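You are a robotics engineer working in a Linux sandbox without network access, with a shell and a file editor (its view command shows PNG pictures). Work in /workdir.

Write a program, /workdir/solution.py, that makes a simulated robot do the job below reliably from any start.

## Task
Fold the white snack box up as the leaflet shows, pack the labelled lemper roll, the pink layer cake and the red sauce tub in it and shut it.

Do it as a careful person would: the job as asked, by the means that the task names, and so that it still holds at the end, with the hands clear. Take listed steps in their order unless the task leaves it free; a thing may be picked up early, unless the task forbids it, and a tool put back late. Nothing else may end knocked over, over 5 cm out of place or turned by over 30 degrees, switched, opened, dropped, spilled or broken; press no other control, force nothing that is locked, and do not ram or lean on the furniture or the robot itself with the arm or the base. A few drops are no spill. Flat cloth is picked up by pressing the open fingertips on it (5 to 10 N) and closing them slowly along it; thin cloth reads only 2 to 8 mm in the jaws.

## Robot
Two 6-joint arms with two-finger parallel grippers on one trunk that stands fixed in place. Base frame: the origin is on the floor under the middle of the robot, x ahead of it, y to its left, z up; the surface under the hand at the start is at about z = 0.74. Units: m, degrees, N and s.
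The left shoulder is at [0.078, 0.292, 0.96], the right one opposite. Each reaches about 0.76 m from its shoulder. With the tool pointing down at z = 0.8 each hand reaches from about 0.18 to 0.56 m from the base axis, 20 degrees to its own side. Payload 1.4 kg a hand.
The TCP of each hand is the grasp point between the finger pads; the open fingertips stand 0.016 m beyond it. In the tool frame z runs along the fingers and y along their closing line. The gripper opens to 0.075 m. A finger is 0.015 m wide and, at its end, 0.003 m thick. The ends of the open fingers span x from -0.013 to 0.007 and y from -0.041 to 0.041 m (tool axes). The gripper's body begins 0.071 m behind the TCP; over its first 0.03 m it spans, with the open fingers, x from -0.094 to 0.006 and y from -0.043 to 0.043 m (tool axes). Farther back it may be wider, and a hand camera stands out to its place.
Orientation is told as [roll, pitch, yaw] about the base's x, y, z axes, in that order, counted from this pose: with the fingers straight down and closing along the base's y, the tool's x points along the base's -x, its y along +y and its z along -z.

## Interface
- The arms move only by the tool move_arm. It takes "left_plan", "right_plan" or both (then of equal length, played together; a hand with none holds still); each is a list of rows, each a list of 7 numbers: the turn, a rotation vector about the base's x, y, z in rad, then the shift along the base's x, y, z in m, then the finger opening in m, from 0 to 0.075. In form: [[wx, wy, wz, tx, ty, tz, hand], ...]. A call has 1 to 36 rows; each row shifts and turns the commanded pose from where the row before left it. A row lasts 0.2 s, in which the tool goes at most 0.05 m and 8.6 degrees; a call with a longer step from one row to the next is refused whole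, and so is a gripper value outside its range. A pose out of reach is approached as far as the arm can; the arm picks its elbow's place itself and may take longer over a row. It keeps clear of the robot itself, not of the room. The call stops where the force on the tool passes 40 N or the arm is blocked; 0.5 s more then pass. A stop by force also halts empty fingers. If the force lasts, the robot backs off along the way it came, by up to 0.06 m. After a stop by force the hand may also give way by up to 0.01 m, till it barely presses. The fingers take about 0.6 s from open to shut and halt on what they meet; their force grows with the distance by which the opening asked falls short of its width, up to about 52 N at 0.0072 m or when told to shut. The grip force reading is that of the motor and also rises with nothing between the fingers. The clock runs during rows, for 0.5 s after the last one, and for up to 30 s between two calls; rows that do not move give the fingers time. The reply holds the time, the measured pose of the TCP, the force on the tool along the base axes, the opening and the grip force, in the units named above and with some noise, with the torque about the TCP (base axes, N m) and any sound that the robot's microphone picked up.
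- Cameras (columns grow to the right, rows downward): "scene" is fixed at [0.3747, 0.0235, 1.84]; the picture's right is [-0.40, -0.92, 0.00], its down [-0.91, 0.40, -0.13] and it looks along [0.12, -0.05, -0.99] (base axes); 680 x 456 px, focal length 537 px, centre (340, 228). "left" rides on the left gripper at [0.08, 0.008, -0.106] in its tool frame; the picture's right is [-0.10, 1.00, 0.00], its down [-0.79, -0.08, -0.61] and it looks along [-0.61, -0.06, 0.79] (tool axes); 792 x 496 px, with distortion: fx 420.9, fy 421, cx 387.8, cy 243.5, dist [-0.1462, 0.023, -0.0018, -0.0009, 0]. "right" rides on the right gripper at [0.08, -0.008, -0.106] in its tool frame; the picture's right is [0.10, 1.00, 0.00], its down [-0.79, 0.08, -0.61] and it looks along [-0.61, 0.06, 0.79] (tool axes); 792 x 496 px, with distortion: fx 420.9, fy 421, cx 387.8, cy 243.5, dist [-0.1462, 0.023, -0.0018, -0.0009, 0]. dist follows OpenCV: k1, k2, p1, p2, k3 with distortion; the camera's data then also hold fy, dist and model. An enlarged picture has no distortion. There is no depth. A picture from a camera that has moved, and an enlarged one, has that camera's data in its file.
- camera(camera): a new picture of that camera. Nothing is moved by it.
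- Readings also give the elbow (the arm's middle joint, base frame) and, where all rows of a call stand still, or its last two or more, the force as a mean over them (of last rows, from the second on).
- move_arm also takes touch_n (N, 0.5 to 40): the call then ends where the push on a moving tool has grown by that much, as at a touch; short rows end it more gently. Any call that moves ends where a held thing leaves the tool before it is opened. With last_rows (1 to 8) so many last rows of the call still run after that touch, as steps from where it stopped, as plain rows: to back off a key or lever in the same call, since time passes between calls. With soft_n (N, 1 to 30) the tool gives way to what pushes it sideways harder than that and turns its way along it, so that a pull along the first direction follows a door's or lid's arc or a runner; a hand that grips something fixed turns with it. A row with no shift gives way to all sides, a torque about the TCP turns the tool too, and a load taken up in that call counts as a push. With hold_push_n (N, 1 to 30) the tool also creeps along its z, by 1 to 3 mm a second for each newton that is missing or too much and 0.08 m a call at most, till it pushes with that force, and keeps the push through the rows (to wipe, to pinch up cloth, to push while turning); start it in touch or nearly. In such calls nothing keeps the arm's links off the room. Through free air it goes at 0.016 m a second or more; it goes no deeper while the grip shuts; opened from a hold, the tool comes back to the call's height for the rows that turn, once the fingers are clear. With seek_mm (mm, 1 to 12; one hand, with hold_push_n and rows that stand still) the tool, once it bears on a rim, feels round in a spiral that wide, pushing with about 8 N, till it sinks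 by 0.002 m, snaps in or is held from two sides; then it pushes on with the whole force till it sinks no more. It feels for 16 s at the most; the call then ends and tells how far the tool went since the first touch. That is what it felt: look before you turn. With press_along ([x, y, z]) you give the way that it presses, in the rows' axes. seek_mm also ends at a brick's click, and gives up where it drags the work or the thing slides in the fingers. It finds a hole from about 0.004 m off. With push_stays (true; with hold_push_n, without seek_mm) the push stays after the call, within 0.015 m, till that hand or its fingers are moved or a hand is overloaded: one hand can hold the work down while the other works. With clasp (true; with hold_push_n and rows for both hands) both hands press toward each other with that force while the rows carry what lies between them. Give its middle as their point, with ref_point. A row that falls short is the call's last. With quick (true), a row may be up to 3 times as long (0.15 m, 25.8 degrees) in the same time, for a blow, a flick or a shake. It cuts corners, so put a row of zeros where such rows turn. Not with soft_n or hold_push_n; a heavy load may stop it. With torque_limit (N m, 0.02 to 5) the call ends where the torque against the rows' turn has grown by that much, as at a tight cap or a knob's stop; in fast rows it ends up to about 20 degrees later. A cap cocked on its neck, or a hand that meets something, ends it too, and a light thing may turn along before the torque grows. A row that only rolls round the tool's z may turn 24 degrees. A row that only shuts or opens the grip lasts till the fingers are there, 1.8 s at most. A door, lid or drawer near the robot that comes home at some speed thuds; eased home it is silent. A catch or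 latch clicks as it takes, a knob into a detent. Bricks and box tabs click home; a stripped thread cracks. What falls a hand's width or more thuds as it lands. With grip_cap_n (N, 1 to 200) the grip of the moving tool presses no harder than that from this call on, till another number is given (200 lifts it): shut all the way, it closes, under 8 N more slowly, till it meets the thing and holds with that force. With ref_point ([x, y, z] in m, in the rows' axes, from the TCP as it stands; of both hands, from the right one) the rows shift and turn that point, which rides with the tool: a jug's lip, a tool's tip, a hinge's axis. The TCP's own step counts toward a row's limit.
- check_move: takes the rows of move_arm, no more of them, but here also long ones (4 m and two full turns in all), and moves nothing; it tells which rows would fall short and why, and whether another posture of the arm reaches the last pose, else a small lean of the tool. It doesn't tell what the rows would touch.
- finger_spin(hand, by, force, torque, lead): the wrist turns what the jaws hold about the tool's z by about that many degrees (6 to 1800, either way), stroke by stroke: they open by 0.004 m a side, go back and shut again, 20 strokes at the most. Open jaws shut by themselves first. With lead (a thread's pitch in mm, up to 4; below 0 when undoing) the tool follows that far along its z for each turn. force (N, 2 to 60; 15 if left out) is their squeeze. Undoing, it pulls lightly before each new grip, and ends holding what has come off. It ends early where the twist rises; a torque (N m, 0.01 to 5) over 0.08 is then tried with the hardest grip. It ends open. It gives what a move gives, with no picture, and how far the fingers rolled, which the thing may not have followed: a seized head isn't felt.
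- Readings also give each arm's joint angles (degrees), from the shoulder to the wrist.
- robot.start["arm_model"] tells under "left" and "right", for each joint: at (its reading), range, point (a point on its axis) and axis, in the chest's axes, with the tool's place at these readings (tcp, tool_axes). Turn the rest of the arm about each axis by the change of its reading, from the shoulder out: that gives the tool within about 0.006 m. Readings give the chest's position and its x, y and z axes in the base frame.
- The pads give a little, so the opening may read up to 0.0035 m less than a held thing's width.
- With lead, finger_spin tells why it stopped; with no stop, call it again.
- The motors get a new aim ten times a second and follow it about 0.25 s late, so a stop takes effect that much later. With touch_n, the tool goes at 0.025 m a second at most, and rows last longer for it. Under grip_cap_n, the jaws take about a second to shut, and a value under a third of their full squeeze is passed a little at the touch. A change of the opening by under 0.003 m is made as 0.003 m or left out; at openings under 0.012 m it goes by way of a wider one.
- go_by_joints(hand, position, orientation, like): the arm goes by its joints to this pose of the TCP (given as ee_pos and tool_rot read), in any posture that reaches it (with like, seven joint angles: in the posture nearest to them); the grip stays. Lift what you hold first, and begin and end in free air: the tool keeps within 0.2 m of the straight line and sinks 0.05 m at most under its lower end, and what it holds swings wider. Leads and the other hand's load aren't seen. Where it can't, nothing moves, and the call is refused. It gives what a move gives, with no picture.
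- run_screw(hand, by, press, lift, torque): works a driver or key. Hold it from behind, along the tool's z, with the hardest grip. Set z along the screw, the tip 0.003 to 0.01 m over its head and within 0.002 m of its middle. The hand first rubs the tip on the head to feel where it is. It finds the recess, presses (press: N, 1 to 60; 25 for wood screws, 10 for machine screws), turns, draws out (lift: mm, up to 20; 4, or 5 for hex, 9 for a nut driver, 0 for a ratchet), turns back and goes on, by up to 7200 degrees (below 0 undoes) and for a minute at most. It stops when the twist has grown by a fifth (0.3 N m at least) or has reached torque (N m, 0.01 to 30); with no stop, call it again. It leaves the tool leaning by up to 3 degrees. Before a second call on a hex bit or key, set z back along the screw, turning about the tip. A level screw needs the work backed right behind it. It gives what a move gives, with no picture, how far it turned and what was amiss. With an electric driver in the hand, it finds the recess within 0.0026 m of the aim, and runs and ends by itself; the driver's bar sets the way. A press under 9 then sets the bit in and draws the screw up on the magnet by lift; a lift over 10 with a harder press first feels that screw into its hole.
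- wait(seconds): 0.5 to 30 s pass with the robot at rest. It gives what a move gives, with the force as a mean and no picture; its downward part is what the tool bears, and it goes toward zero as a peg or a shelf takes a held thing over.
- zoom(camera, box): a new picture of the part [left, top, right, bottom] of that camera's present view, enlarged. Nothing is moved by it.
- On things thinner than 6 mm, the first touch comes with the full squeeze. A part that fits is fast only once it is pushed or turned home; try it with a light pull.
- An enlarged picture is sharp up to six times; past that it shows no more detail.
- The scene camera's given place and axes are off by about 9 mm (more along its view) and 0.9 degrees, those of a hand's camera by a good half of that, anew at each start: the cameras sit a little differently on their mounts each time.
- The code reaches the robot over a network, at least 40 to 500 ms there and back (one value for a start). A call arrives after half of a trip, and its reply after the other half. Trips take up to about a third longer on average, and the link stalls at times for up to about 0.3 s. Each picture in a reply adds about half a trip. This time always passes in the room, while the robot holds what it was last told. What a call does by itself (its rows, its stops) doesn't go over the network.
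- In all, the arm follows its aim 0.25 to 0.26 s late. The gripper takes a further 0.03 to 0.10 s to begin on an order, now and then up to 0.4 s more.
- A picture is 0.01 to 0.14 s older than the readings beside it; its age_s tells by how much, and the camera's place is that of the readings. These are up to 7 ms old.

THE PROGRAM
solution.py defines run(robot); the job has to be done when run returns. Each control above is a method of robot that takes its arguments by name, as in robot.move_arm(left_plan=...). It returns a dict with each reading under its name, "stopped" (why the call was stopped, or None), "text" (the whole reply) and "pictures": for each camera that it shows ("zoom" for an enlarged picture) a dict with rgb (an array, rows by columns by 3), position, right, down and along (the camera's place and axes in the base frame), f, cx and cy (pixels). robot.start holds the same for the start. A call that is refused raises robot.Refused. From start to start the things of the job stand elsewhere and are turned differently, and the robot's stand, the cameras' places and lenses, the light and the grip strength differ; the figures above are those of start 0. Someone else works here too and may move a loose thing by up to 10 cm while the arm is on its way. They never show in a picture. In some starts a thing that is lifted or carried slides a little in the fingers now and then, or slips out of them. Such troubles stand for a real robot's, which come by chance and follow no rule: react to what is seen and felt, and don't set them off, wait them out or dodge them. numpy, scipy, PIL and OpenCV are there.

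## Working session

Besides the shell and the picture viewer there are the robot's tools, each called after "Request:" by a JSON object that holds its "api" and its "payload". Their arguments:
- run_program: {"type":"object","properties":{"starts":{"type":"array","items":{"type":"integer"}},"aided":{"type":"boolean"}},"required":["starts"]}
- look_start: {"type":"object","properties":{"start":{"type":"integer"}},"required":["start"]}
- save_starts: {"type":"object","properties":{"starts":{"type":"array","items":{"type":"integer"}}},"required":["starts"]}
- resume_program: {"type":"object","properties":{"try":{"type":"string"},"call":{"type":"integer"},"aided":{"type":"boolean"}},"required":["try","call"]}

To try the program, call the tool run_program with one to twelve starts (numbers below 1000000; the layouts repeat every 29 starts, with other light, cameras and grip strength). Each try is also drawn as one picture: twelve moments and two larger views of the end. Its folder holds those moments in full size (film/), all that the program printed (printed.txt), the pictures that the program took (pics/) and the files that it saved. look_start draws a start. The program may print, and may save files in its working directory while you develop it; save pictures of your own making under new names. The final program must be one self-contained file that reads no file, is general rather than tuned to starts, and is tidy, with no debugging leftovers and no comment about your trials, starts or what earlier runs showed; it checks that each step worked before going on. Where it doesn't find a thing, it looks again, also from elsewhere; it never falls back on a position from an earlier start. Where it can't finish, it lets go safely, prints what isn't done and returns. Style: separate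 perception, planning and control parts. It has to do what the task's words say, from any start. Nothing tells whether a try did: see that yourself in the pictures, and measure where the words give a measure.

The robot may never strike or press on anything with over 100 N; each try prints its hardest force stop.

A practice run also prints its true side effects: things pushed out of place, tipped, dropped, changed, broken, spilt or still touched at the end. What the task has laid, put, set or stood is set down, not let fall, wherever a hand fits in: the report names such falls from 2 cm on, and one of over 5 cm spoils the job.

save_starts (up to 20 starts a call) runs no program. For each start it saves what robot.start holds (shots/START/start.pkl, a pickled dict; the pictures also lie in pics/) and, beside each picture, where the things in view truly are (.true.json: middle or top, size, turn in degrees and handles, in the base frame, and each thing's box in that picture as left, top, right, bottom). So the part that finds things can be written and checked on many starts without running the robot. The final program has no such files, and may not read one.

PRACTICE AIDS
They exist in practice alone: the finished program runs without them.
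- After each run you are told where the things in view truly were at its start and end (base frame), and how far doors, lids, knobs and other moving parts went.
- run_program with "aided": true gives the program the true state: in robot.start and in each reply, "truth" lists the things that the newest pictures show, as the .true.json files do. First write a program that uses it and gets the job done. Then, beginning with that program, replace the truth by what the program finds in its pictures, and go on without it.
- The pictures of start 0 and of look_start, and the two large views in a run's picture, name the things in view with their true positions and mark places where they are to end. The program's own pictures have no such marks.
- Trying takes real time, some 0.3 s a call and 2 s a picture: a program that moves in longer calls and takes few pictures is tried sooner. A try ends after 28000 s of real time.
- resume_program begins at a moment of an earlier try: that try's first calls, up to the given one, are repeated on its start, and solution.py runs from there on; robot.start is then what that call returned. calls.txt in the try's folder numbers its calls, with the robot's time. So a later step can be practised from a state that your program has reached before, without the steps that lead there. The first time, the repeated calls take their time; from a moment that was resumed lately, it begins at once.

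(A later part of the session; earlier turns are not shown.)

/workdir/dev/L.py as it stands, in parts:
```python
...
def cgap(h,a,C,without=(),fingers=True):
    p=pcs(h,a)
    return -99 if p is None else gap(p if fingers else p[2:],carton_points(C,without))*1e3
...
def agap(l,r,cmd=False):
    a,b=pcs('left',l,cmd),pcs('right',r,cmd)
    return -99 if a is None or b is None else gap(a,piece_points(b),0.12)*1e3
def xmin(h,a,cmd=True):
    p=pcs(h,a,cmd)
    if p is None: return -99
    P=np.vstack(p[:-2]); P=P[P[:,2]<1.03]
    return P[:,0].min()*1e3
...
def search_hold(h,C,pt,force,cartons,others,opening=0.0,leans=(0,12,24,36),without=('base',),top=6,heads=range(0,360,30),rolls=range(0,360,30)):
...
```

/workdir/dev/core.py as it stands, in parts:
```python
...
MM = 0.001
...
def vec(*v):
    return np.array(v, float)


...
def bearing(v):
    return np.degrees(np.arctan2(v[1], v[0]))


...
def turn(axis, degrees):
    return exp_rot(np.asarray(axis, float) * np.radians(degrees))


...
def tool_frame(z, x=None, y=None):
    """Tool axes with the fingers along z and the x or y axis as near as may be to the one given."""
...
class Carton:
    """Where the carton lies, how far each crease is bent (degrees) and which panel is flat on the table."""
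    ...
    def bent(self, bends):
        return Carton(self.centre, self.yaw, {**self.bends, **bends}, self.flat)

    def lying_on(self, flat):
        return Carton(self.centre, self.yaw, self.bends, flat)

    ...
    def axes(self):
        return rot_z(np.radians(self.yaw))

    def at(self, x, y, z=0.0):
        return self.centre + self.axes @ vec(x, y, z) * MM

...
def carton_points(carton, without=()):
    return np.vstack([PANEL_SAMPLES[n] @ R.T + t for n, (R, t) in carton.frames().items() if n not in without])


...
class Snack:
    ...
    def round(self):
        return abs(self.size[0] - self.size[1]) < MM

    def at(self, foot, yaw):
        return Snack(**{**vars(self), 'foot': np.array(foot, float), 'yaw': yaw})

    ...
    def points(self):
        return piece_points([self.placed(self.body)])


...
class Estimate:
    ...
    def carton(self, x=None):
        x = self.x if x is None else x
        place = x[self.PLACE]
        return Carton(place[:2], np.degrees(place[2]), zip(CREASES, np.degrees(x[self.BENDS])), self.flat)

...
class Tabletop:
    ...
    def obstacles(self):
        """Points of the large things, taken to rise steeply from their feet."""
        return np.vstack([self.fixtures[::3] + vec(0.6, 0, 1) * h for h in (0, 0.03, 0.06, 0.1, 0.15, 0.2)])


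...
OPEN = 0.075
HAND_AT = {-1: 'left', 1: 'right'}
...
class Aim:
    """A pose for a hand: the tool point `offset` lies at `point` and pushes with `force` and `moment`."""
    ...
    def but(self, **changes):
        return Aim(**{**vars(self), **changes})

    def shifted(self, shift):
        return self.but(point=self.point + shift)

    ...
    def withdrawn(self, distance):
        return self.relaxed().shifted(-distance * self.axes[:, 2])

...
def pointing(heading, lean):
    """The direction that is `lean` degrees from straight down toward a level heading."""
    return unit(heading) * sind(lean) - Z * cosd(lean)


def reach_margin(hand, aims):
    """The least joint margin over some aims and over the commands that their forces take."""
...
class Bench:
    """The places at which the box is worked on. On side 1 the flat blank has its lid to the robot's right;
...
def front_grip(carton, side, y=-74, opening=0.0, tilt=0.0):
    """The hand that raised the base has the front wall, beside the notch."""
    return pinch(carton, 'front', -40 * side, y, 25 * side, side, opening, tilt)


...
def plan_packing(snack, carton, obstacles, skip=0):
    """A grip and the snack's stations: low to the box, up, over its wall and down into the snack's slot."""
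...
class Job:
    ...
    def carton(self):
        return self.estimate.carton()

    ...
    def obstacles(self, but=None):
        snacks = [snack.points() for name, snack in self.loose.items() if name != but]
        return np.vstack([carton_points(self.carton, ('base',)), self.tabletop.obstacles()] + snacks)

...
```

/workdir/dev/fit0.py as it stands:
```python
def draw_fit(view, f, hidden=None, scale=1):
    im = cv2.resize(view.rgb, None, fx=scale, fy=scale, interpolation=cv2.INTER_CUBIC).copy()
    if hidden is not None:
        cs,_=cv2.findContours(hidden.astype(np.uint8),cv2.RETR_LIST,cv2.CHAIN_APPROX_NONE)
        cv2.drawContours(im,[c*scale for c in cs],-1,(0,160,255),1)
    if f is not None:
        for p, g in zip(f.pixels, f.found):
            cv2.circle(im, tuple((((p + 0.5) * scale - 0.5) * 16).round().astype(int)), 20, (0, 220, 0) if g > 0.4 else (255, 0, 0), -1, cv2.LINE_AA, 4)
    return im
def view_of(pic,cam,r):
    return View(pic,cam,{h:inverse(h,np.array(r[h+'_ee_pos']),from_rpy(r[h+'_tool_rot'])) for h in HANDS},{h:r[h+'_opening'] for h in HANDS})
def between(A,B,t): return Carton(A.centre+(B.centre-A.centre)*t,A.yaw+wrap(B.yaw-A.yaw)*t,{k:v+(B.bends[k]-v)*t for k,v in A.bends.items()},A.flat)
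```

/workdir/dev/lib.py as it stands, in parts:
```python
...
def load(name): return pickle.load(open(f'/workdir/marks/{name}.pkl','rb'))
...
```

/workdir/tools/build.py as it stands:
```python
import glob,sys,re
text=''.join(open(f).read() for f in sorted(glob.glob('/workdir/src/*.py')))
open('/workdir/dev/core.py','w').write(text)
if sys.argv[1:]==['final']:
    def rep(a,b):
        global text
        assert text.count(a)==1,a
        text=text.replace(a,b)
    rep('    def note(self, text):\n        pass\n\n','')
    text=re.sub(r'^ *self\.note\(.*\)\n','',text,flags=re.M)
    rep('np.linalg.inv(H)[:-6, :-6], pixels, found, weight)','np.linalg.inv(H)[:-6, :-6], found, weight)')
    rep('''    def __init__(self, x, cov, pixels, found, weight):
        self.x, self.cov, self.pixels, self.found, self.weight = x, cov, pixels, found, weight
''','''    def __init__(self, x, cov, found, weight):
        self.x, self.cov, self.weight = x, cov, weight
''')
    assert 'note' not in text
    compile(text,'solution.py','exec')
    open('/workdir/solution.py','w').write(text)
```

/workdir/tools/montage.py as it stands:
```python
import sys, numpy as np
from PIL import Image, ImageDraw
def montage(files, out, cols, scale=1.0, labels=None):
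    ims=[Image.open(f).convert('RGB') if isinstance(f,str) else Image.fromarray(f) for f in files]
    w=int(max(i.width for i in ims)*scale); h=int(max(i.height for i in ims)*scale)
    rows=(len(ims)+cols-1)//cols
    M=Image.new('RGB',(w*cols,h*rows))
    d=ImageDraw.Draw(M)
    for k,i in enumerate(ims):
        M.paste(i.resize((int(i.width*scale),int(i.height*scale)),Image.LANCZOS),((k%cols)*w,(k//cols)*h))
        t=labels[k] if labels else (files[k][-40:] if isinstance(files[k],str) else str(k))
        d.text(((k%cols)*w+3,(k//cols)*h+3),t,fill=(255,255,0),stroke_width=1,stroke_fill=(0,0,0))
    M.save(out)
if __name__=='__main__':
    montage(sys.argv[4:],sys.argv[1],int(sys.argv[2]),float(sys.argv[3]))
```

View /workdir/view/a.png

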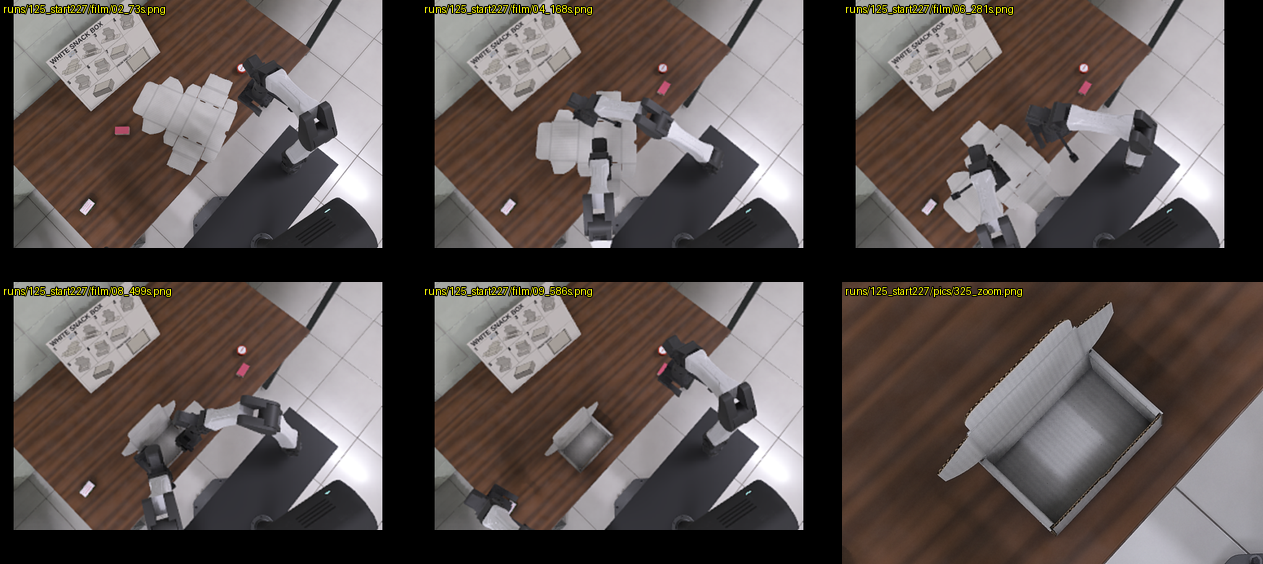

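```bash
cd /workdir; cat > /tmp/t227b.py <<'EOF'
import sys; sys.path.insert(0,'/workdir/dev')
from L import *
J=pickle.load(open('/tmp/J227.pkl','rb')); C=J.carton; s=J.loose['lemper roll']
print({k:round(v,1) for k,v in C.bends.items()})
rest=np.vstack([J.tabletop.obstacles()]+[k.points() for n,k in J.loose.items() if n!='lemper roll'])
def ok(D,s=s):
    ob=np.vstack([carton_points(D,('base',)),rest]); return ''.join('Y' if plan_packing(s,D,ob,k) else '-' for k in (0,1))
for k,vals in (('back',(84,88,92,94,97)),('lid',(-6,-3,2,4,7)),('front',(84,86,90,92,95)),('flap',(-5,5,10)),(('wing',-1),(-8,5,10))):
    print(k,[(v,ok(C.bent({k:v}))) for v in vals],flush=True)
for x in (0.41,0.43,0.45,0.458):
    print(x,[(y,yaw,ok(Carton((x,y),yaw,C.bends))) for y in (-0.02,0,0.02) for yaw in (262,266,270,274,278)],flush=True)
EOF
time python3 /tmp/t227b.py
```

```text
{'front': np.float64(91.0), 'back': np.float64(90.1), 'lid': np.float64(-1.3), 'flap': np.float64(1.4), ('front ear', 1): np.float64(90.3), ('back ear', 1): np.float64(90.3), ('outer', 1): np.float64(90.0), ('rim', 1): np.float64(89.4), ('inner', 1): np.float64(89.4), ('wing', 1): np.float64(1.4), ('front ear', -1): np.float64(90.0), ('back ear', -1): np.float64(90.0), ('outer', -1): np.float64(90.0), ('rim', -1): np.float64(90.0), ('inner', -1): np.float64(90.0), ('wing', -1): np.float64(1.4)}
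back [(84, 'YY'), (88, 'YY'), (92, 'YY'), (94, 'Y-'), (97, '--')]
lid [(-6, 'YY'), (-3, 'YY'), (2, 'YY'), (4, 'Y-'), (7, '--')]
front [(84, 'YY'), (86, 'YY'), (90, 'YY'), (92, 'YY'), (95, 'YY')]
flap [(-5, 'YY'), (5, 'YY'), (10, 'YY')]
('wing', -1) [(-8, 'YY'), (5, 'YY'), (10, 'YY')]
0.41 [(-0.02, 262, 'YY'), (-0.02, 266, 'YY'), (-0.02, 270, 'YY'), (-0.02, 274, 'YY'), (-0.02, 278, '--'), (0, 262, 'YY'), (0, 266, 'YY'), (0, 270, 'YY'), (0, 274, 'YY'), (0, 278, '--'), (0.02, 262, 'YY'), (0.02, 266, 'YY'), (0.02, 270, 'YY'), (0.02, 274, 'YY'), (0.02, 278, '--')]
0.43 [(-0.02, 262, 'YY'), (-0.02, 266, 'YY'), (-0.02, 270, 'YY'), (-0.02, 274, 'YY'), (-0.02, 278, 'YY'), (0, 262, 'YY'), (0, 266, 'YY'), (0, 270, 'YY'), (0, 274, 'YY'), (0, 278, 'YY'), (0.02, 262, 'YY'), (0.02, 266, 'YY'), (0.02, 270, 'YY'), (0.02, 274, 'YY'), (0.02, 278, 'YY')]
0.45 [(-0.02, 262, 'YY'), (-0.02, 266, 'YY'), (-0.02, 270, 'YY'), (-0.02, 274, 'YY'), (-0.02, 278, 'YY'), (0, 262, 'YY'), (0, 266, 'YY'), (0, 270, 'YY'), (0, 274, 'YY'), (0, 278, 'YY'), (0.02, 262, 'YY'), (0.02, 266, 'YY'), (0.02, 270, 'YY'), (0.02, 274, 'YY'), (0.02, 278, 'YY')]
0.458 [(-0.02, 262, 'YY'), (-0.02, 266, 'YY'), (-0.02, 270, 'YY'), (-0.02, 274, 'YY'), (-0.02, 278, 'YY'), (0, 262, 'YY'), (0, 266, 'YY'), (0, 270, 'YY'), (0, 274, 'YY'), (0, 278, 'YY'), (0.02, 262, 'YY'), (0.02, 266, 'YY'), (0.02, 270, 'YY'), (0.02, 274, 'YY'), (0.02, 278, 'YY')]
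real	0m43.477s
user	0m43.562s
sys	0m0.040s
```

```bash
cd /workdir; grep -H "est/true" runs/1[01]*_start*/log.txt runs/09[4-9]*_start*/log.txt | grep -E "lid|back [0-9]" | cut -c1-150 | head -50; echo; grep -h "^END" runs/1[01]*_start*/log.txt | cut -c1-100 | head -20; cat dev/H.py | head -80; grep -n "def fit_carton" -B2 -A60 src/c_vision.py
```

```text
runs/103_start113/log.txt:      est/true back 60/21
runs/094_start73/log.txt:      est/true w- 111/16, lid 1/17, flap 74/60
runs/094_start73/log.txt:      est/true w- 111/16, lid 2/17, flap 74/60
runs/094_start73/log.txt:      est/true w- 111/16, lid 2/17, flap 74/60
runs/094_start73/log.txt:      est/true w- 111/16, lid 2/17, flap 74/60
runs/094_start73/log.txt:      est/true w- 111/16, lid 2/17, flap 75/60
runs/094_start73/log.txt:      est/true w- 111/16, lid 2/17, flap 75/60
runs/094_start73/log.txt:      est/true w- 111/16, lid 1/17, flap 75/60
runs/094_start73/log.txt:      est/true w- 111/16, lid 2/17, flap 74/60

END ok | 
END ok | 
END ok | 
END ok | 
END ok | 
END ok | 
END FAILED in 1 lay the blank out at call 42: KeyError('truth') | 
END ok | 
END ok | 
END ok | 
END ok | 
END ok | 
END ok | front=89.3 back=91.1? lid=91.1 flap=88.5 fe+=89.5 be+=89.5? o+=89.6 r+=87.8 i+=91.5 w+=92.8
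END ok | front=89.2 back=91.2? lid=91.0 flap=88.6 fe+=89.5? be+=89.6? o+=89.6 r+=88.4 i+=91.0 w+=91.
END FAILED in 3 fold a back ear in at call 295: Setback('the box is not where it was') | front=73.6 
END ok | front=89.2 back=91.2? lid=91.0 flap=88.6 fe+=89.5 be+=89.6? o+=89.6 r+=88.1 i+=91.3 w+=89.1
END ok | front=89.2 back=91.1? lid=91.1? flap=88.6 fe+=89.5? be+=89.6? o+=89.6 r+=88.2 i+=91.1 w+=92
END ok | front=89.2 back=91.1? lid=91.1 flap=88.5 fe+=89.5 be+=89.6? o+=89.6 r+=90.0 i+=89.4 w+=91.5
END ok | front=89.2 back=91.2? lid=91.1 flap=88.6 fe+=89.5? be+=89.5? o+=89.6 r+=88.1 i+=91.3 w+=92.
END ok | front=89.2 back=91.1? lid=91.1 flap=88.5 fe+=89.5? be+=89.6? o+=89.6 r+=87.3 i+=92.1 w+=89.
"""harness for experiments on the simulator"""
import pickle,sys,time
from core import *
import core
from PIL import Image
np.set_printoptions(precision=1,suppress=True,linewidth=200)
exec(open('/workdir/dev/fit0.py').read())
SHORT={'front wall':'front','back wall':'back','lid':'lid','tuck flap':'flap'}
for w,s in (('right',1),('left',-1)):
    for a,b in (('front ear',)*2,('back ear',)*2,('outer wall','outer'),('wall top','rim'),('inner wall','inner'),('lid wing','wing')): SHORT[w+' '+a]=(b,s)
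def tag(k): return k if isinstance(k,str) else ''.join(w[0] for w in k[0].split())+'+-'[k[1]<0]
class Spy:
    def __init__(s,robot,n=0,start=None,true=None,box=None):
        s.r=robot; s.n=n; s.start=robot.start if start is None else start; s.true=true or {}; s.box=box; s.things={}; s.Refused=robot.Refused; s.log=[]; s.take(robot.start)
    def take(s,r):
        s.seen=set()
        for t in r.get('truth',()):
            if 'now' in t: s.true[SHORT[t['name'][16:]]]=t['now']; s.seen.add(SHORT[t['name'][16:]])
            elif t['name']=='white snack box': s.box=t
            else: s.things[t['name']]=t
    def __getattr__(s,name):
        def call(**k):
            s.n+=1; r=getattr(s.r,name)(**k); s.take(r)
            if 'left_ee_pos' in r:
                s.time=r['time_s']
                for l in r['text'].split('\n'):
                    if not l.startswith(('left_','right_','chest','time','stops so far','left joints','right joints')): print('  NOTE',s.n,l[:200])
            return r
        return call
    def angles(s,*keys): return ' '.join('%s=%.1f%s'%(tag(k),s.true[k],'' if k in s.seen else '?') for k in (keys or CREASES) if k in s.true and (keys or abs(s.true[k])>0.7))
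    def place(s): return 'box %s yaw %s tilt %s'%((np.array(s.box['centre'])*1e3).round().astype(int),s.box['yaw'],s.box['tilt']) if s.box else ''
class Lab:
    def __init__(s,robot,mark=None):
        if mark:
            m=pickle.load(open(f'/workdir/marks/{mark}.pkl','rb')); s.spy=Spy(robot,m['n'],m['start'],m['true'],m['box']); s.E=m['E']; vars(s.E).setdefault('flat','base'); s.extra=m['extra']
            s.J=Job(s.spy); s.A=s.J.arms; s.I=s.J.eyes; s.J.estimate=s.A.estimate=s.I.estimate=s.E; vars(s.A).update(m['A']); vars(s.J).update(m.get('J',{}))
        else:
            s.spy=Spy(robot); s.J=Job(s.spy); s.E=s.J.estimate; s.A=s.J.arms; s.I=s.J.eyes; s.extra={}
        s.k=0; s.keys=(); s.last={}; s.J.note=s.note
    def mark(s,name):
        pickle.dump(dict(n=s.spy.n,start=s.spy.start,true=s.spy.true,box=s.spy.box,E=s.E,extra=s.extra,J={k:v for k,v in vars(s.J).items() if k not in('robot','estimate','arms','eyes','note')},A={k:v for k,v in vars(s.A).items() if k not in('robot','estimate')}),open(f'/workdir/marks/{name}.pkl','wb')); print('MARK',name,s.spy.n)
    def show(s,text='',*keys,hands=HANDS):
        C=s.E.carton(); out=''
        for h in hands:
            a=s.A.actual(h); out+=' %s %s F%s'%(h[0],C.local(a.point),a.force@C.axes)
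        print('#%d %s%s | %s'%(s.spy.n,text,out,s.spy.angles(*keys)))
    def note(s,text):
        ch=[k for k in CREASES if k in s.spy.true and abs(s.spy.true[k]-s.last.get(k,0))>0.6]; s.last.update({k:s.spy.true[k] for k in ch}); C=s.E.carton(); out=''
        for h in HANDS:
            a=s.A.actual(h); p=C.local(a.point)
            if np.abs(p).max()<260: out+=' %s(%d,%d,%d)F(%.0f,%.0f,%.0f)o%.0f'%(h[0],*p.round(),*(a.force@C.axes),s.A.opening(h)*1e3)
        b=s.spy.box; e='' if not b else ' box d(%.0f,%.0f,%.0f)%s'%(*C.local(np.array(b['centre']))[:2],wrap(b['yaw']-C.yaw),' tilt%d'%b['tilt'] if b['tilt'] else '')
        print('#%d %s%s%s | %s'%(s.spy.n,text,out,e,s.spy.angles(*ch) if ch else ''))
    def cheat(s,spread=0.7):
        for k,v in s.spy.true.items(): s.E.expect_bend(k,v,spread)
    def keep(s,view,fit=None):
        s.k+=1; Image.fromarray(draw_fit(view,fit,s.E.robot_cover(view))).save('fit%02d.png'%s.k)
    def report(s):
        C=s.E.carton(); print('   est',(C.centre[:2]*1e3),round(C.yaw,1),s.spy.place(),'|',' '.join('%s=%.1f'%(tag(k),v) for k,v in C.bends.items() if abs(v)>0.7))
    def expect(s,C):
        s.E.flat=C.flat; s.E.expect_place(C.centre,C.yaw,0.01,2)
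        for k,v in C.bends.items(): s.E.expect_bend(k,v,2)
        return C
    def sync(s,C=None):
        """true bends, place by the camera"""
        s.I.view('scene'); s.cheat(); 
        if s.spy.box: s.E.expect_place(np.array(s.spy.box['centre']),s.spy.box['yaw'],0.01,2)
        v=s.I.close_up(carton_points(s.E.carton())); s.cheat(); f=s.I.refine(v,least=0.3); s.keep(v,f); print('   fit',f and round(f.score,2),end=''); s.report(); return s.E.carton()

def frame(C,head,lean,roll):
    d=lambda a:C.axes@vec(cosd(a),sind(a),0)
    z=pointing(d(head),lean); R=turn(np.cross(-Z,z)/max(np.linalg.norm(np.cross(-Z,z)),1e-9),lean)
    return tool_frame(z,x=R@d(roll))
287-            self.x, self.cov = x, np.linalg.inv(H)
288-
289:    def fit_carton(self, view, hidden, start, search):
290-        """Fits the state to the carton's edges in a view, beginning at the state `start`."""
291-        wobble = vec(*[0.001] * 3, *[0.003] * 3) * (0.2 if view.camera == 'scene' else 1.0)
292-        information = np.zeros((self.SIZE + 6,) * 2)
293-        information[:-6, :-6], information[-6:, -6:] = np.linalg.inv(self.cov), np.diag(wobble ** -2)
294-        x, mean = np.r_[start, np.zeros(6)], np.r_[self.x, np.zeros(6)]
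295-        for reach, sigmas in search:
296-            G = np.hstack([self.aim_view(view, x), np.eye(6)])
297-            view.place, view.axes = view.place + x[-6:-3], exp_rot(x[-3:]) @ view.axes
298-            carton = self.carton(x)
299-            points, pixels, across, sample, dark, weight = carton_edges(view, carton, hidden)
300-            if len(points) < 12:
301-                return None
302-            offset, height = edge_candidates(view.shade, pixels, across, reach)
303-            pull = pixel_pull(view, points, pixels, across)
304-            frames = carton.frames()
305-            hinges = np.array([frames[c][0] @ PANELS[c].crease * MM + frames[c][1] for c in CREASES])
306-            axes = np.array([frames[c][0] @ PANELS[c].axis for c in CREASES])
307-            J = -np.hstack([pull, np.cross(points - view.place, pull)]) @ G
308-            J[:, self.PLACE] = np.column_stack([pull[:, :2], np.cross(points - carton.centre, pull)[:, 2]])
309-            moved = MOVED_BY[EDGE_PANEL[sample]] - MOVED_BY[NAMES.index(self.flat)]
310-            J[:, self.BENDS] = (np.cross(axes, points[:, None] - hinges) * pull[:, None]).sum(2) * moved
311-            strength = edge_strength(height, dark)
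312-            step, H, found = settle_on_edges(J, offset, strength, weight, sigmas, information, x - mean)
313-            x += step
314-        return Fit(x[:-6], np.linalg.inv(H)[:-6, :-6], pixels, found, weight)
315-
316-    def scan_bend(self, view, hidden, crease, angles):
317-        """For each angle of a crease, how strongly the view shows the edges that would follow from it."""
318-        self.aim_view(view)
319-        column, evidence = CREASES.index(crease), []
320-        moved = MOVED_BY[:, column] != MOVED_BY[NAMES.index(self.flat), column]
321-        for angle in angles:
322-            bent = self.carton().bent({crease: angle})
323-            points, pixels, across, sample, dark, weight = carton_edges(view, bent, hidden)
324-            own = moved[EDGE_PANEL[sample]] & EDGE_CUT[sample]
325-            if own.sum() < 4:
326-                evidence.append(0.0)
327-                continue
328-            slack = np.clip(0.0025 * view.focal[0] / np.linalg.norm(points[own] - view.place, axis=1), 1.5, 8)[:, None]
329-            offset, height = edge_candidates(view.shade, pixels[own], across[own], 16)
330-            like = (edge_strength(height, dark[own]) * np.exp(-0.5 * (offset / slack) ** 2)).max(1)
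331-            evidence.append(weight[own] @ (like - 0.3))
332-        return np.array(evidence)
333-
334-    def scan_outline(self, view, tints, hidden, crease, angles):
335-        """For each angle of a crease, how much more card than table the view shows within the carton's outline."""
336-        gain = (1.0 * tints['pale'] - tints['wood']) * ~hidden
337-        return np.array([gain[view.cover(self.carton().bent({crease: angle}).pieces())].sum() for angle in angles])
338-
339-    def accept(self, fit):
340-        self.x, self.cov = fit.x, (fit.cov + fit.cov.T) / 2
341-
342-
343-def edge_strength(height, dark):
344-    return np.where(dark[:, None], np.clip((height - 0.08) / 0.25, 0, 1), np.clip((abs(height) - 0.025) / 0.08, 0, 1))
345-
346-
347-class Fit:
348-    """A state of the estimate with its covariance, and the share of the expected edges that it finds in a view."""
349-
```

```bash
cd /workdir; cat > /tmp/t227c.py <<'EOF'
import sys; sys.path.insert(0,'/workdir/dev')
from L import *
for n in (328,334,350,366,384,400,433,482):
    p=json.load(open('/workdir/runs/125_start227/pics/%d_left.json'%n)); R=np.column_stack([p['right'],p['down'],p['along']])
    z=R@vec(0,-0.61,0.79); print(n,p['position'],'lean %.0f heading %.0f'%(np.degrees(np.arccos(-z[2]/np.linalg.norm(z))),bearing(z)))
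J=pickle.load(open('/tmp/J227.pkl','rb'))
print(J.tabletop.fixtures.min(0),J.tabletop.fixtures.max(0))
EOF
python3 /tmp/t227c.py; sed -n 150,290p src/c_vision.py; ls runs/125_start227/pics | grep png | head -60 | tr '\n' ' '
```

```text
328 [0.4359, 0.3494, 0.9146] lean 11 heading 6
334 [0.3823, 0.3885, 0.9153] lean 11 heading 9
350 [0.3869, 0.3648, 0.9162] lean 11 heading 10
366 [0.3907, 0.3628, 0.916] lean 11 heading 10
384 [0.3887, 0.3655, 0.9178] lean 11 heading 9
400 [0.3846, 0.3658, 0.9157] lean 11 heading 9
433 [0.3885, 0.3659, 0.9183] lean 11 heading 7
482 [0.3892, 0.3659, 0.9154] lean 11 heading 9
[ 0.836 -0.444  0.74 ] [0.996 0.028 0.74 ]
def finger_edges(opening):
    """Points on the outline of both fingers and the outline's direction there, in the tool frame."""
    counts = (24, 12, 2, 6, 20)
    points = np.vstack([a + np.outer(np.linspace(0.08, 0.92, n), b - a)
                        for a, b, n in zip(FINGER_OUTLINE, FINGER_OUTLINE[1:], counts)]) * MM + Y * opening / 2
    along = np.repeat([unit(d) for d in np.diff(FINGER_OUTLINE, axis=0)], counts, 0)
    flip = vec(1, -1, 1)
    return np.vstack([points, points * flip]), np.vstack([along, -along * flip])


def gravity_torques(hand, q):
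    _, R, joints, axes = arm_links(hand, q)
    centres = [*((joints[1:4] + joints[2:5]) / 2), joints[4], joints[4] + 0.07 * R[:, 2]]
    moments = [np.cross(c - joints, -9.81 * m * Z) * (np.arange(6) < k)[:, None]
               for k, c, m in zip(range(2, 7), centres, LINK_MASSES)]
    return (sum(moments) * axes).sum(1)


def pixel_pull(view, points, pixels, across):
    """How far each pixel moves along its normal for each metre that its point moves along x, y, z."""
    return np.stack([((view.project(points + e * 1e-4)[0] - pixels) * across).sum(1) / 1e-4 for e in (X, Y, Z)], 1)


def settle_on_edges(J, offset, strength, weight, sigmas, information, deviation):
    """Step of the parameters that lays predicted edges on found ones, matching ever more narrowly."""
    step = np.zeros(J.shape[1])
    for sigma in np.repeat(sigmas, 2):
        like = strength * np.exp(-0.5 * ((offset - (J @ step)[:, None]) / sigma) ** 2)
        total = like.sum(1)
        target = (like * offset).sum(1) / (total + 1e-9)
        found = total / (total + 0.15)
        w = weight * found / (2 * sigma) ** 2
        H = J.T @ (J * w[:, None]) + information
        step = np.linalg.solve(H, J.T @ (w * target) - information @ deviation)
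    return step, H, found


WIDE_SEARCH = ((70, (35, 25, 18, 12)), (25, (10, 7, 5)), (10, (3, 2)), (4, (1.3, 1, 1)))


class Estimate:
    """What is known of the cameras' mounts, the joints' offsets and the carton, with its covariance."""
    MOUNT = {'left': slice(0, 6), 'right': slice(6, 12), 'scene': slice(12, 18)}
    OFFSETS = {'left': slice(18, 24), 'right': slice(24, 30)}
    PLACE, BENDS, SIZE = slice(30, 33), slice(33, 33 + len(CREASES)), 33 + len(CREASES)

    def __init__(self):
        self.x, self.flat = np.zeros(self.SIZE), 'base'
        hand = [0.004, 0.004, 0.006] + [0.007] * 3
        offsets = list(np.radians([0.8, 1.0, 1.3, 2.2, 1.3, 1.8]))
        self.cov = np.diag(np.square(2 * hand + [0.007, 0.007, 0.012] + [0.012] * 3 + 2 * offsets
                                     + [1e-4] * (self.SIZE - 30)))

    def carton(self, x=None):
        x = self.x if x is None else x
        place = x[self.PLACE]
        return Carton(place[:2], np.degrees(place[2]), zip(CREASES, np.degrees(x[self.BENDS])), self.flat)

    def reset(self, i, value, spread):
        self.x[i] = value
        self.cov[i, :] = self.cov[:, i] = 0
        self.cov[i, i] = spread ** 2

    def expect_place(self, centre, yaw, shift, twist):
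        for i, value, spread in zip(range(30, 33), (*centre[:2], np.radians(yaw)), (shift, shift, np.radians(twist))):
            self.reset(i, value, spread)

    def doubt_place(self, shift, twist):
        self.cov[self.PLACE, self.PLACE] += np.diag(np.square([shift, shift, np.radians(twist)]))

    def expect_bend(self, crease, degrees, spread):
        self.reset(33 + CREASES.index(crease), np.radians(degrees), np.radians(spread))

    def doubt_bends(self, creases, spread):
        for crease in creases:
            i = 33 + CREASES.index(crease)
            self.cov[i, i] += np.radians(spread) ** 2

    def mount_spread(self, hand):
        return np.sqrt(np.diag(self.cov)[self.MOUNT[hand]][:3].mean())

    def joint_error(self, hand, q, x=None):
        return (self.x if x is None else x)[self.OFFSETS[hand]] + JOINT_GIVE * gravity_torques(hand, q)

    def aim_view(self, view, x=None):
        """Puts the view where its camera truly is; gives the derivative of that pose (shift, turn) by the state."""
        x = self.x if x is None else x
        mount = x[self.MOUNT[view.camera]]
        G = np.zeros((6, self.SIZE))
        if view.camera == 'scene':
            view.place, view.axes = view.given[0] + mount[:3], exp_rot(mount[3:]) @ view.given[1]
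            G[:, self.MOUNT['scene']] = np.eye(6)
            return G
        hand, q = view.camera, view.joints[view.camera]
        p0, R0 = forward(hand, q)
        p, R, joints, axes = arm_links(hand, q + self.joint_error(hand, q, x))
        view.place = p + R @ ((view.given[0] - p0) @ R0 + mount[:3])
        view.axes = R @ exp_rot(mount[3:]) @ R0.T @ view.given[1]
        G[:, self.MOUNT[hand]] = np.kron(np.eye(2), R)
        G[:, self.OFFSETS[hand]] = np.vstack([np.cross(axes, view.place - joints).T, axes.T])
        return G

    def robot_cover(self, view):
        """The pixels that the arms may hide."""
        self.aim_view(view)
        mask = np.zeros(view.rgb.shape[:2], bool)
        for hand in HANDS:
            q = view.joints[hand] + self.joint_error(hand, view.joints[hand])
            p, R = forward(hand, q)
            pieces = robot_pieces(hand, q, view.openings[hand])
            if hand == view.camera:
                mask |= view.cover(pieces[:5] + [slider_piece(view.openings[hand], hand) @ R.T + p], 7)
            else:
                mask |= view.cover(pieces, 5)
        return mask

    def learn_mount(self, view):
        """Finds a hand camera's place on its gripper from the outline of the fingers."""
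        hand, part = view.camera, self.MOUNT[view.camera]
        shade = cv2.GaussianBlur(view.rgb[..., 0].astype(np.float32), (0, 0), 0.6)
        information, x, q = np.linalg.inv(self.cov), self.x.copy(), view.joints[hand]
        local, along = finger_edges(view.openings[hand])
        for reach, sigmas in WIDE_SEARCH:
            G = self.aim_view(view, x)
            p, R = forward(hand, q + self.joint_error(hand, q, x))
            points = local @ R.T + p
            pixels = view.project(points)[0]
            run = view.project(points + along @ R.T * MM)[0] - pixels
            across = np.column_stack([-run[:, 1], run[:, 0]]) / np.linalg.norm(run, axis=1)[:, None]
            offset, height = edge_candidates(shade, pixels, across, reach)
            pull = pixel_pull(view, points, pixels, across)
            J = np.zeros((len(points), self.SIZE))
            J[:, part] = -np.hstack([pull, np.cross(points - view.place, pull)]) @ G[:, part]
            step, H, found = settle_on_edges(J, offset, np.clip((-height - 0.08) / 0.2, 0, 1), 2.0, sigmas,
                                             information, x - self.x)
            x += step
        if found.mean() > 0.55:
            self.x, self.cov = x, np.linalg.inv(H)

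    def fit_carton(self, view, hidden, start, search):
        """Fits the state to the carton's edges in a view, beginning at the state `start`."""
000_left.png 000_right.png 000_scene.png 002_scene.png 003_zoom.png 007_left.png 009_left.png 012_left.png 017_right.png 019_right.png 022_right.png 024_left.png 025_right.png 026_zoom.png 027_zoom.png 029_zoom.png 030_left.png 031_right.png 035_zoom.png 039_scene.png 040_zoom.png 041_zoom.png 043_left.png 046_left.png 060_zoom.png 061_scene.png 062_zoom.png 063_zoom.png 066_left.png 068_left.png 073_left.png 077_left.png 079_left.png 083_scene.png 084_zoom.png 085_zoom.png 089_right.png 091_right.png 104_zoom.png 105_zoom.png 106_zoom.png 107_zoom.png 108_left.png 109_right.png 113_zoom.png 116_scene.png 117_zoom.png 118_zoom.png 119_scene.png 120_zoom.png 124_zoom.png 131_scene.png 132_zoom.png 135_zoom.png 141_scene.png 142_zoom.png 145_zoom.png 151_scene.png 152_zoom.png 155_zoom.png 
```

```bash
cd /workdir; python3 - <<'EOF'
import glob,re,pickle,sys
sys.path.insert(0,'dev')
from core import *
out=[]
for f in sorted(glob.glob('runs/1[01]*_start*/10.pkl')+glob.glob('runs/09[4-9]*_start*/10.pkl')):
    try: m=pickle.load(open(f,'rb'))
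    except Exception as e: continue
    C=m['J'].carton; t=m['true']
    out.append((f.split('/')[1],[round(t.get(k,0),1) for k in ('back','lid','flap')],[round(float(C.bends[k]),1) for k in ('back','lid','flap')],round(m['J'].bench.flat.centre[0],3)))
for o in out: print(*o)
EOF
cat > /tmp/tip.py <<'EOF'
import sys; sys.path.insert(0,'/workdir/dev')
from L import *
def hold(carton,side,y):
    heading = turn(Z, 7 * side) @ -carton.axes[:, 1]
    return Aim(carton.at(30 * side, y, 3), tool_frame(pointing(heading, 20), x=heading), OPEN, force=-20 * Z)
for side in (1,-1):
  for setback in (0,0.03):
    b=Bench(side,setback); hand,holder=HAND_AT[-side],HAND_AT[side]
    for y in (185,205,225):
        for x in (0,30):
            h=hold(b.tipped,side,y).shifted((x-30)*side*MM*b.tipped.axes[:,0]).but(force=-12*Z)
            steps=[(b.tipped.bent({'back':a}),front_grip(b.tipped.bent({'back':a}),side).but(force=p*b.tipped.axes[:,1]-4*Z)) for a,p in ((56, 4.5), (66, 4.7), (78, 3.5), (90, 2.6), (100, 1.9))]
            g=[round(min(agap(*((a,h) if hand=='left' else (h,a)),c) for c in (0,1))) for D,a in steps]
            print(side,setback,y,x,'reach',round(reach_margin(holder,[h,h.withdrawn(0.03)])),'xmin',round(xmin(holder,h)),round(xmin(holder,h.withdrawn(0.03))),'arm',g,'card',[round(cgap(holder,h,D,('lid','flap',('wing',1),('wing',-1)))) for D,a in steps],'hand',round(reach_margin(hand,[a for D,a in steps])))
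EOF
python3 /tmp/tip.py
```

```text
094_start68 [89.0, 0.5, 0.8] [88.0, 0.2, 1.7] 0.45
094_start69 [89.0, 0.0, 0.9] [88.0, -0.6, 1.3] 0.45
094_start71 [89.0, 0.0, 0.6] [88.0, -0.7, 1.3] 0.445
094_start72 [89.2, 0.3, 0.7] [88.0, -0.5, 1.3] 0.45
094_start73 [89.1, 0.4, 1.0] [88.0, 0.2, 1.6] 0.45
094_start75 [89.1, -0.0, 1.0] [88.0, -0.7, 1.5] 0.45
094_start76 [89.0, 0.3, 0.8] [88.0, -0.0, 1.6] 0.45
094_start92 [89.1, 0.0, 0.9] [88.0, -0.3, 1.4] 0.45
096_start0 [89.1, 0.2, 0.7] [88.0, 0.0, 1.4] 0.45
096_start1 [89.2, 0.3, 0.4] [88.0, -0.2, 0.9] 0.45
096_start119 [89.1, -0.1, 1.0] [88.0, -0.5, 1.4] 0.405
096_start140 [89.1, -0.1, 0.6] [88.0, -0.4, 1.3] 0.45
096_start19 [89.0, -0.0, 0.9] [88.0, -0.5, 1.5] 0.45
096_start2 [89.0, -0.1, 0.9] [88.0, -0.9, 1.2] 0.45
096_start21 [89.0, 0.3, 0.9] [88.0, -0.2, 1.7] 0.45
096_start22 [89.1, -0.1, 0.9] [88.0, -0.4, 1.3] 0.45
096_start25 [89.2, 0.2, 0.8] [88.0, -0.6, 1.4] 0.45
096_start69 [89.0, -0.1, 0.8] [88.0, -1.1, 1.3] 0.45
096_start73 [89.2, 0.5, 1.0] [88.0, 0.5, 1.5] 0.45
096_start75 [89.0, -0.1, 1.0] [88.0, -0.8, 1.5] 0.45
103_start104 [89.1, 0.1, 0.9] [88.0, -1.0, 1.8] 0.45
103_start105 [89.2, 0.2, 1.0] [88.0, -0.3, 1.8] 0.45
103_start114 [89.0, 0.4, 0.7] [88.0, -0.2, 1.1] 0.45
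103_start115 [89.1, -0.1, 0.9] [88.0, -1.1, 1.8] 0.45
103_start121 [89.0, -0.1, 0.5] [88.0, -0.3, 1.0] 0.45
103_start148 [89.0, 0.4, 1.0] [88.0, 0.1, 1.8] 0.413
103_start169 [89.1, -0.0, 1.3] [88.0, -0.7, 2.0] 0.45
103_start89 [89.2, -0.0, 1.1] [88.0, -0.7, 1.5] 0.45
103_start94 [89.0, -0.1, 1.1] [88.0, -0.6, 1.7] 0.45
103_start98 [89.0, 0.3, 0.9] [88.0, 0.0, 1.7] 0.45
105_start113 [89.1, -0.1, 0.9] [88.0, -0.9, 1.4] 0.45
105_start114 [89.1, -0.0, 0.8] [88.0, -0.5, 1.2] 0.45
105_start169 [89.1, -0.1, 0.9] [88.0, -0.7, 1.6] 0.45
105_start177 [89.0, 0.4, 0.8] [88.0, -0.0, 1.3] 0.413
105_start178 [89.1, -0.0, 0.8] [88.0, -0.6, 1.4] 0.45
105_start179 [89.2, -0.1, 1.0] [88.0, -0.4, 1.5] 0.45
105_start185 [89.0, 0.3, 0.8] [88.0, 0.2, 1.3] 0.45
105_start191 [89.1, -0.0, 1.0] [88.0, -0.7, 1.4] 0.45
105_start20 [89.1, -0.2, 0.9] [88.0, -0.5, 1.4] 0.45
105_start37 [89.0, -0.1, 0.8] [88.0, -1.6, 2.2] 0.45
105_start42 [89.1, -0.1, 0.7] [88.0, -1.2, 1.4] 0.445
105_start97 [89.1, 0.4, 0.4] [88.0, 1.3, 0.6] 0.45
115_start113 [89.1, 0.1, 0.8] [88.0, -0.5, 1.4] 0.45
115_start114 [89.1, -0.0, 0.8] [88.0, -0.6, 1.2] 0.45
115_start177 [89.1, 0.2, 0.8] [88.0, -0.6, 1.3] 0.413
115_start179 [89.1, -0.1, 1.0] [88.0, -0.2, 1.5] 0.45
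115_start97 [89.1, -0.0, 0.9] [88.0, -0.6, 1.5] 0.45
1 0 185 0 reach -35 xmin 236 260 arm [101, 80, 56, 26, 17] card [40, 40, 40, 40, 29] hand 35
1 0 185 30 reach -40 xmin 212 235 arm [94, 78, 54, 24, 16] card [40, 40, 40, 40, 28] hand 35
1 0 205 0 reach -34 xmin 226 249 arm [111, 89, 65, 40, 14] card [58, 58, 58, 58, 44] hand 35
1 0 205 30 reach -39 xmin 202 224 arm [112, 89, 65, 38, 15] card [58, 58, 58, 58, 45] hand 35
1 0 225 0 reach -32 xmin 216 238 arm [120, 108, 83, 56, 28] card [60, 60, 60, 60, 60] hand 35
1 0 225 30 reach -38 xmin 192 213 arm [120, 102, 79, 52, 26] card [60, 60, 60, 60, 60] hand 35
1 0.03 185 0 reach -38 xmin 213 235 arm [101, 80, 56, 26, 17] card [40, 40, 40, 40, 29] hand 39
1 0.03 185 30 reach -43 xmin 189 210 arm [94, 78, 54, 24, 16] card [40, 40, 40, 40, 28] hand 39
1 0.03 205 0 reach -37 xmin 202 224 arm [111, 89, 65, 40, 14] card [58, 58, 58, 58, 44] hand 39
1 0.03 205 30 reach -42 xmin 179 199 arm [112, 89, 65, 38, 15] card [58, 58, 58, 58, 45] hand 39
1 0.03 225 0 reach -35 xmin 192 213 arm [120, 108, 83, 56, 28] card [60, 60, 60, 60, 60] hand 39
1 0.03 225 30 reach -41 xmin 169 189 arm [120, 102, 79, 52, 26] card [60, 60, 60, 60, 60] hand 39
-1 0 185 0 reach -35 xmin 236 260 arm [109, 93, 71, 33, 20] card [40, 40, 40, 40, 29] hand 35
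-1 0 185 30 reach -40 xmin 212 235 arm [106, 90, 68, 30, 17] card [40, 40, 40, 40, 29] hand 35
-1 0 205 0 reach -34 xmin 226 249 arm [120, 112, 90, 52, 14] card [58, 58, 58, 58, 44] hand 35
-1 0 205 30 reach -39 xmin 202 224 arm [120, 109, 87, 48, 15] card [58, 58, 58, 58, 44] hand 35
-1 0 225 0 reach -32 xmin 216 238 arm [120, 120, 109, 70, 31] card [60, 60, 60, 60, 60] hand 35
-1 0 225 30 reach -38 xmin 192 213 arm [120, 120, 105, 67, 29] card [60, 60, 60, 60, 60] hand 35
-1 0.03 185 0 reach -38 xmin 213 235 arm [109, 93, 71, 33, 20] card [40, 40, 40, 40, 29] hand 39
-1 0.03 185 30 reach -43 xmin 189 210 arm [106, 90, 68, 30, 17] card [40, 40, 40, 40, 29] hand 39
-1 0.03 205 0 reach -37 xmin 202 224 arm [120, 112, 90, 52, 14] card [58, 58, 58, 58, 44] hand 39
-1 0.03 205 30 reach -42 xmin 179 199 arm [120, 109, 87, 48, 15] card [58, 58, 58, 58, 44] hand 39
-1 0.03 225 0 reach -35 xmin 192 213 arm [120, 120, 109, 70, 31] card [60, 60, 60, 60, 60] hand 39
-1 0.03 225 30 reach -41 xmin 169 189 arm [120, 120, 105, 67, 29] card [60, 60, 60, 60, 60] hand 39
```

```bash
cd /workdir; cat > /tmp/tip.py <<'EOF'
import sys; sys.path.insert(0,'/workdir/dev')
from L import *
LID=('base','lid','flap',('wing',1),('wing',-1))
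for place in ('tipped','flat'):
  for side,setback in ((1,0.045),):
    b=Bench(side,setback); hand,holder=HAND_AT[-side],HAND_AT[side]; C=getattr(b,place).lying_on('back')
    steps=[(C.bent({'back':a}),front_grip(C.bent({'back':a}),side).but(force=p*C.axes[:,1]-4*Z)) for a,p in ((56, 4.5), (78, 3.5), (95, 2.2))]
    print(place,'hand',[round(reach_margin(hand,[a])) for D,a in steps],[round(xmin(hand,a)) for D,a in steps])
    for pt in ((0,205,3),(-25,205,3),(0,175,3)):
        print(pt); search_hold(holder,C,pt,-12*Z,[D for D,a in steps],[a for D,a in steps],opening=0.0,leans=(0,12,24),without=LID[1:],top=5)
EOF
python3 /tmp/tip.py
```

```text
tipped hand [39, 49, 52] [353, 308, 275]
(0, 205, 3)
  score 1.24 head 300 lean 24 roll 330 | margin 24 card 60 arm 62 table 40 xmin 245
  score 1.16 head 270 lean 24 roll 330 | margin 20 card 60 arm 58 table 46 xmin 209
  score 1.06 head 330 lean 24 roll 0 | margin 48 card 49 arm 53 table 40 xmin 249
  score 0.90 head 300 lean 24 roll 0 | margin 53 card 60 arm 45 table 46 xmin 214
  score 0.82 head 300 lean 24 roll 180 | margin 14 card 60 arm 41 table 60 xmin 200
(-25, 205, 3)
  score 1.38 head 270 lean 24 roll 330 | margin 24 card 60 arm 69 table 46 xmin 230
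  score 1.33 head 330 lean 24 roll 0 | margin 45 card 48 arm 66 table 40 xmin 271
  score 1.31 head 300 lean 24 roll 0 | margin 57 card 60 arm 65 table 46 xmin 236
  score 1.25 head 300 lean 24 roll 330 | margin 28 card 60 arm 63 table 40 xmin 267
  score 0.98 head 300 lean 24 roll 30 | margin 63 card 56 arm 49 table 62 xmin 232
(0, 175, 3)
  score 0.86 head 300 lean 24 roll 330 | margin 22 card 32 arm 43 table 40 xmin 260
  score 0.81 head 270 lean 24 roll 330 | margin 18 card 32 arm 41 table 46 xmin 224
  score 0.80 head 300 lean 24 roll 0 | margin 51 card 44 arm 40 table 46 xmin 229
  score 0.64 head 240 lean 24 roll 330 | margin 14 card 32 arm 32 table 62 xmin 199
  score 0.62 head 330 lean 24 roll 0 | margin 45 card 26 arm 31 table 40 xmin 264
flat hand [64, 51, 5] [272, 275, 278]
(0, 205, 3)
  score 1.01 head 240 lean 12 roll 330 | margin 57 card 60 arm 50 table 71 xmin 271
  score 1.01 head 270 lean 12 roll 330 | margin 47 card 60 arm 50 table 67 xmin 291
  score 1.60 head 240 lean 24 roll 330 | margin 53 card 60 arm 80 table 62 xmin 253
  score 1.60 head 270 lean 24 roll 330 | margin 49 card 60 arm 80 table 46 xmin 291
  score 1.50 head 210 lean 24 roll 330 | margin 43 card 60 arm 75 table 60 xmin 224
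(-25, 205, 3)
  score 1.03 head 270 lean 12 roll 330 | margin 44 card 60 arm 51 table 67 xmin 315
  score 1.02 head 240 lean 12 roll 330 | margin 54 card 60 arm 51 table 71 xmin 296
  score 1.53 head 270 lean 24 roll 330 | margin 45 card 60 arm 77 table 46 xmin 315
  score 1.50 head 240 lean 24 roll 330 | margin 60 card 60 arm 75 table 62 xmin 277
  score 1.42 head 210 lean 24 roll 330 | margin 49 card 60 arm 71 table 60 xmin 248
(0, 175, 3)
  score 1.25 head 240 lean 24 roll 330 | margin 53 card 32 arm 63 table 62 xmin 252
  score 1.13 head 270 lean 24 roll 330 | margin 51 card 32 arm 56 table 46 xmin 290
  score 1.04 head 240 lean 24 roll 0 | margin 55 card 45 arm 52 table 60 xmin 249
  score 1.04 head 210 lean 24 roll 330 | margin 43 card 31 arm 52 table 60 xmin 223
  score 0.99 head 300 lean 24 roll 330 | margin 31 card 32 arm 49 table 40 xmin 324
```

```bash
cd /workdir; grep -H "overfolded" runs/1[012]*_start*/log.txt | sed 's/runs\///; s/\/log.txt//' | awk -F'|' '{split($1,a,":"); print a[1], $2}' | cut -c1-70 | column -c 200 | head -40; grep -n "def follow" -B3 -A75 src/e_control.py
```

```text
62-            raise Setback('a pose is out of reach of the %s hand' % hand)
63-        return np.clip(close[0], JOINT_RANGE[:, 0] + 0.005, JOINT_RANGE[:, 1] - 0.005)
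64-
65:    def follow(self, paths, pace=0.012, **options):
66-        """Leads hands through their lists of aims in step, by at most `pace` metres of command a row."""
67-        count = max(len(path) for path in paths.values())
68-        stations = {hand: [self.aim[hand]] + path + path[-1:] * (count - len(path)) for hand, path in paths.items()}
69-        steps = {hand: [] for hand in paths}
70-        for i in range(count):
71-            ends = {hand: (steps[hand][-1][1] if steps[hand] else self.command[hand],
72-                           self.command_for(hand, stations[hand][i + 1])) for hand in paths}
73-            rows = max(self.rows_between(hand, *ends[hand], pace) for hand in paths)
74-            for hand in paths:
75-                a, b = stations[hand][i:i + 2]
76-                slack = ends[hand][0] - self.command_for(hand, a)
77-                for share in np.linspace(0, 1, rows + 1)[1:]:
78-                    aim = a.towards(b, share)
79-                    steps[hand].append((aim, self.command_for(hand, aim) + slack * (1 - share)))
80-        self.play(steps, **options)
81-
82-    def swing(self, paths, pace=0.04):
83-        """Takes hands through their lists of aims in free air, straight by the joints."""
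84-        count = max(len(path) for path in paths.values())
85-        steps = {hand: [(self.aim[hand], self.command[hand])] for hand in paths}
86-        for i in range(count):
87-            aims = {hand: path[min(i, len(path) - 1)] for hand, path in paths.items()}
88-            ends = {hand: (steps[hand][-1][1], self.command_for(hand, aims[hand])) for hand in paths}
89-            rows = max(self.rows_between(hand, *ends[hand], pace) for hand in paths)
90-            for hand, (a, b) in ends.items():
91-                steps[hand] += [(aims[hand], a + (b - a) * share) for share in np.linspace(0, 1, rows + 1)[1:]]
92-        self.play({hand: way[1:] for hand, way in steps.items()})
93-
94-    @staticmethod
95-    def rows_between(hand, a, b, pace):
96-        poses = [forward(hand, a + (b - a) * share) for share in np.linspace(0, 1, 7)]
97-        shift = max(np.linalg.norm(v[0] - u[0]) for u, v in zip(poses, poses[1:]))
98-        twist = max(np.linalg.norm(log_rot(v[1] @ u[1].T)) for u, v in zip(poses, poses[1:]))
99-        return int(np.ceil(6 * max(shift / pace, np.degrees(twist) / min(7.0, 500 * pace), 0.01)))
100-
101-    def play(self, steps, in_order=lambda: True, **options):
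102-        """Sends lists of (aim, commanded joints) to the robot, a row each. Where something leaves the fingers, they go
103-        on if all is still `in_order`."""
104-        done, lapses = 0, 0
105-        while done < max(map(len, steps.values())):
106-            idle = {hand: [(self.aim[hand], self.command[hand])] * max(map(len, steps.values())) for hand in HANDS}
107-            ways = {hand: way[done:done + 36] for hand, way in steps.items()}
108-            plans = {hand + '_plan': self.rows(hand, way) for hand, way in ways.items()}
109-            stop = self.ask(self.robot.move_arm, **plans, **options)
110-            self.aim.update({hand: way[-1][0] for hand, way in ways.items()})
111-            if stop:
112-                if 'left the tool' not in stop or lapses > 5 or not in_order():
113-                    raise Stopped(stop)
114-                row = done + int(re.search(r'row (\d+)', stop).group(1)) - 1
115-                steps, done, lapses = self.rejoined({**idle, **steps}, row), 0, lapses + 1
116-                continue
117-            self.command.update({hand: way[-1][1] for hand, way in ways.items()})
118-            if 'out of reach' in self.reading['text']:
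119-                self.adrift.update(steps)
120-                raise Setback('a pose was out of reach')
121-            done += 36
122-
123-    def rows(self, hand, way):
124-        poses = [forward(hand, q) for q in [self.command[hand]] + [q for _, q in way]]
125-        return [[float(v) for v in (*log_rot(b[1] @ a[1].T), *(b[0] - a[0]), aim.opening)]
126-                for a, b, (aim, _) in zip(poses, poses[1:], way)]
127-
128-    def ask(self, control, **arguments):
129-        """Makes a call and tells why it was stopped, if it was. A stop makes both measured poses the commands."""
130-        try:
131-            self.reading = control(**arguments)
132-        except self.robot.Refused as refusal:
133-            raise Setback('the robot refused a move (%s)' % refusal)
134-        self.clicks += self.reading['text'].count('click')
135-        if self.reading['stopped']:
136-            self.command, self.adrift = {hand: self.joints(hand) for hand in HANDS}, set(HANDS)
137-        return self.reading['stopped']
138-
139-    def wait(self, seconds):
140-        if self.ask(self.robot.wait, seconds=seconds):bash: column: command not found
```

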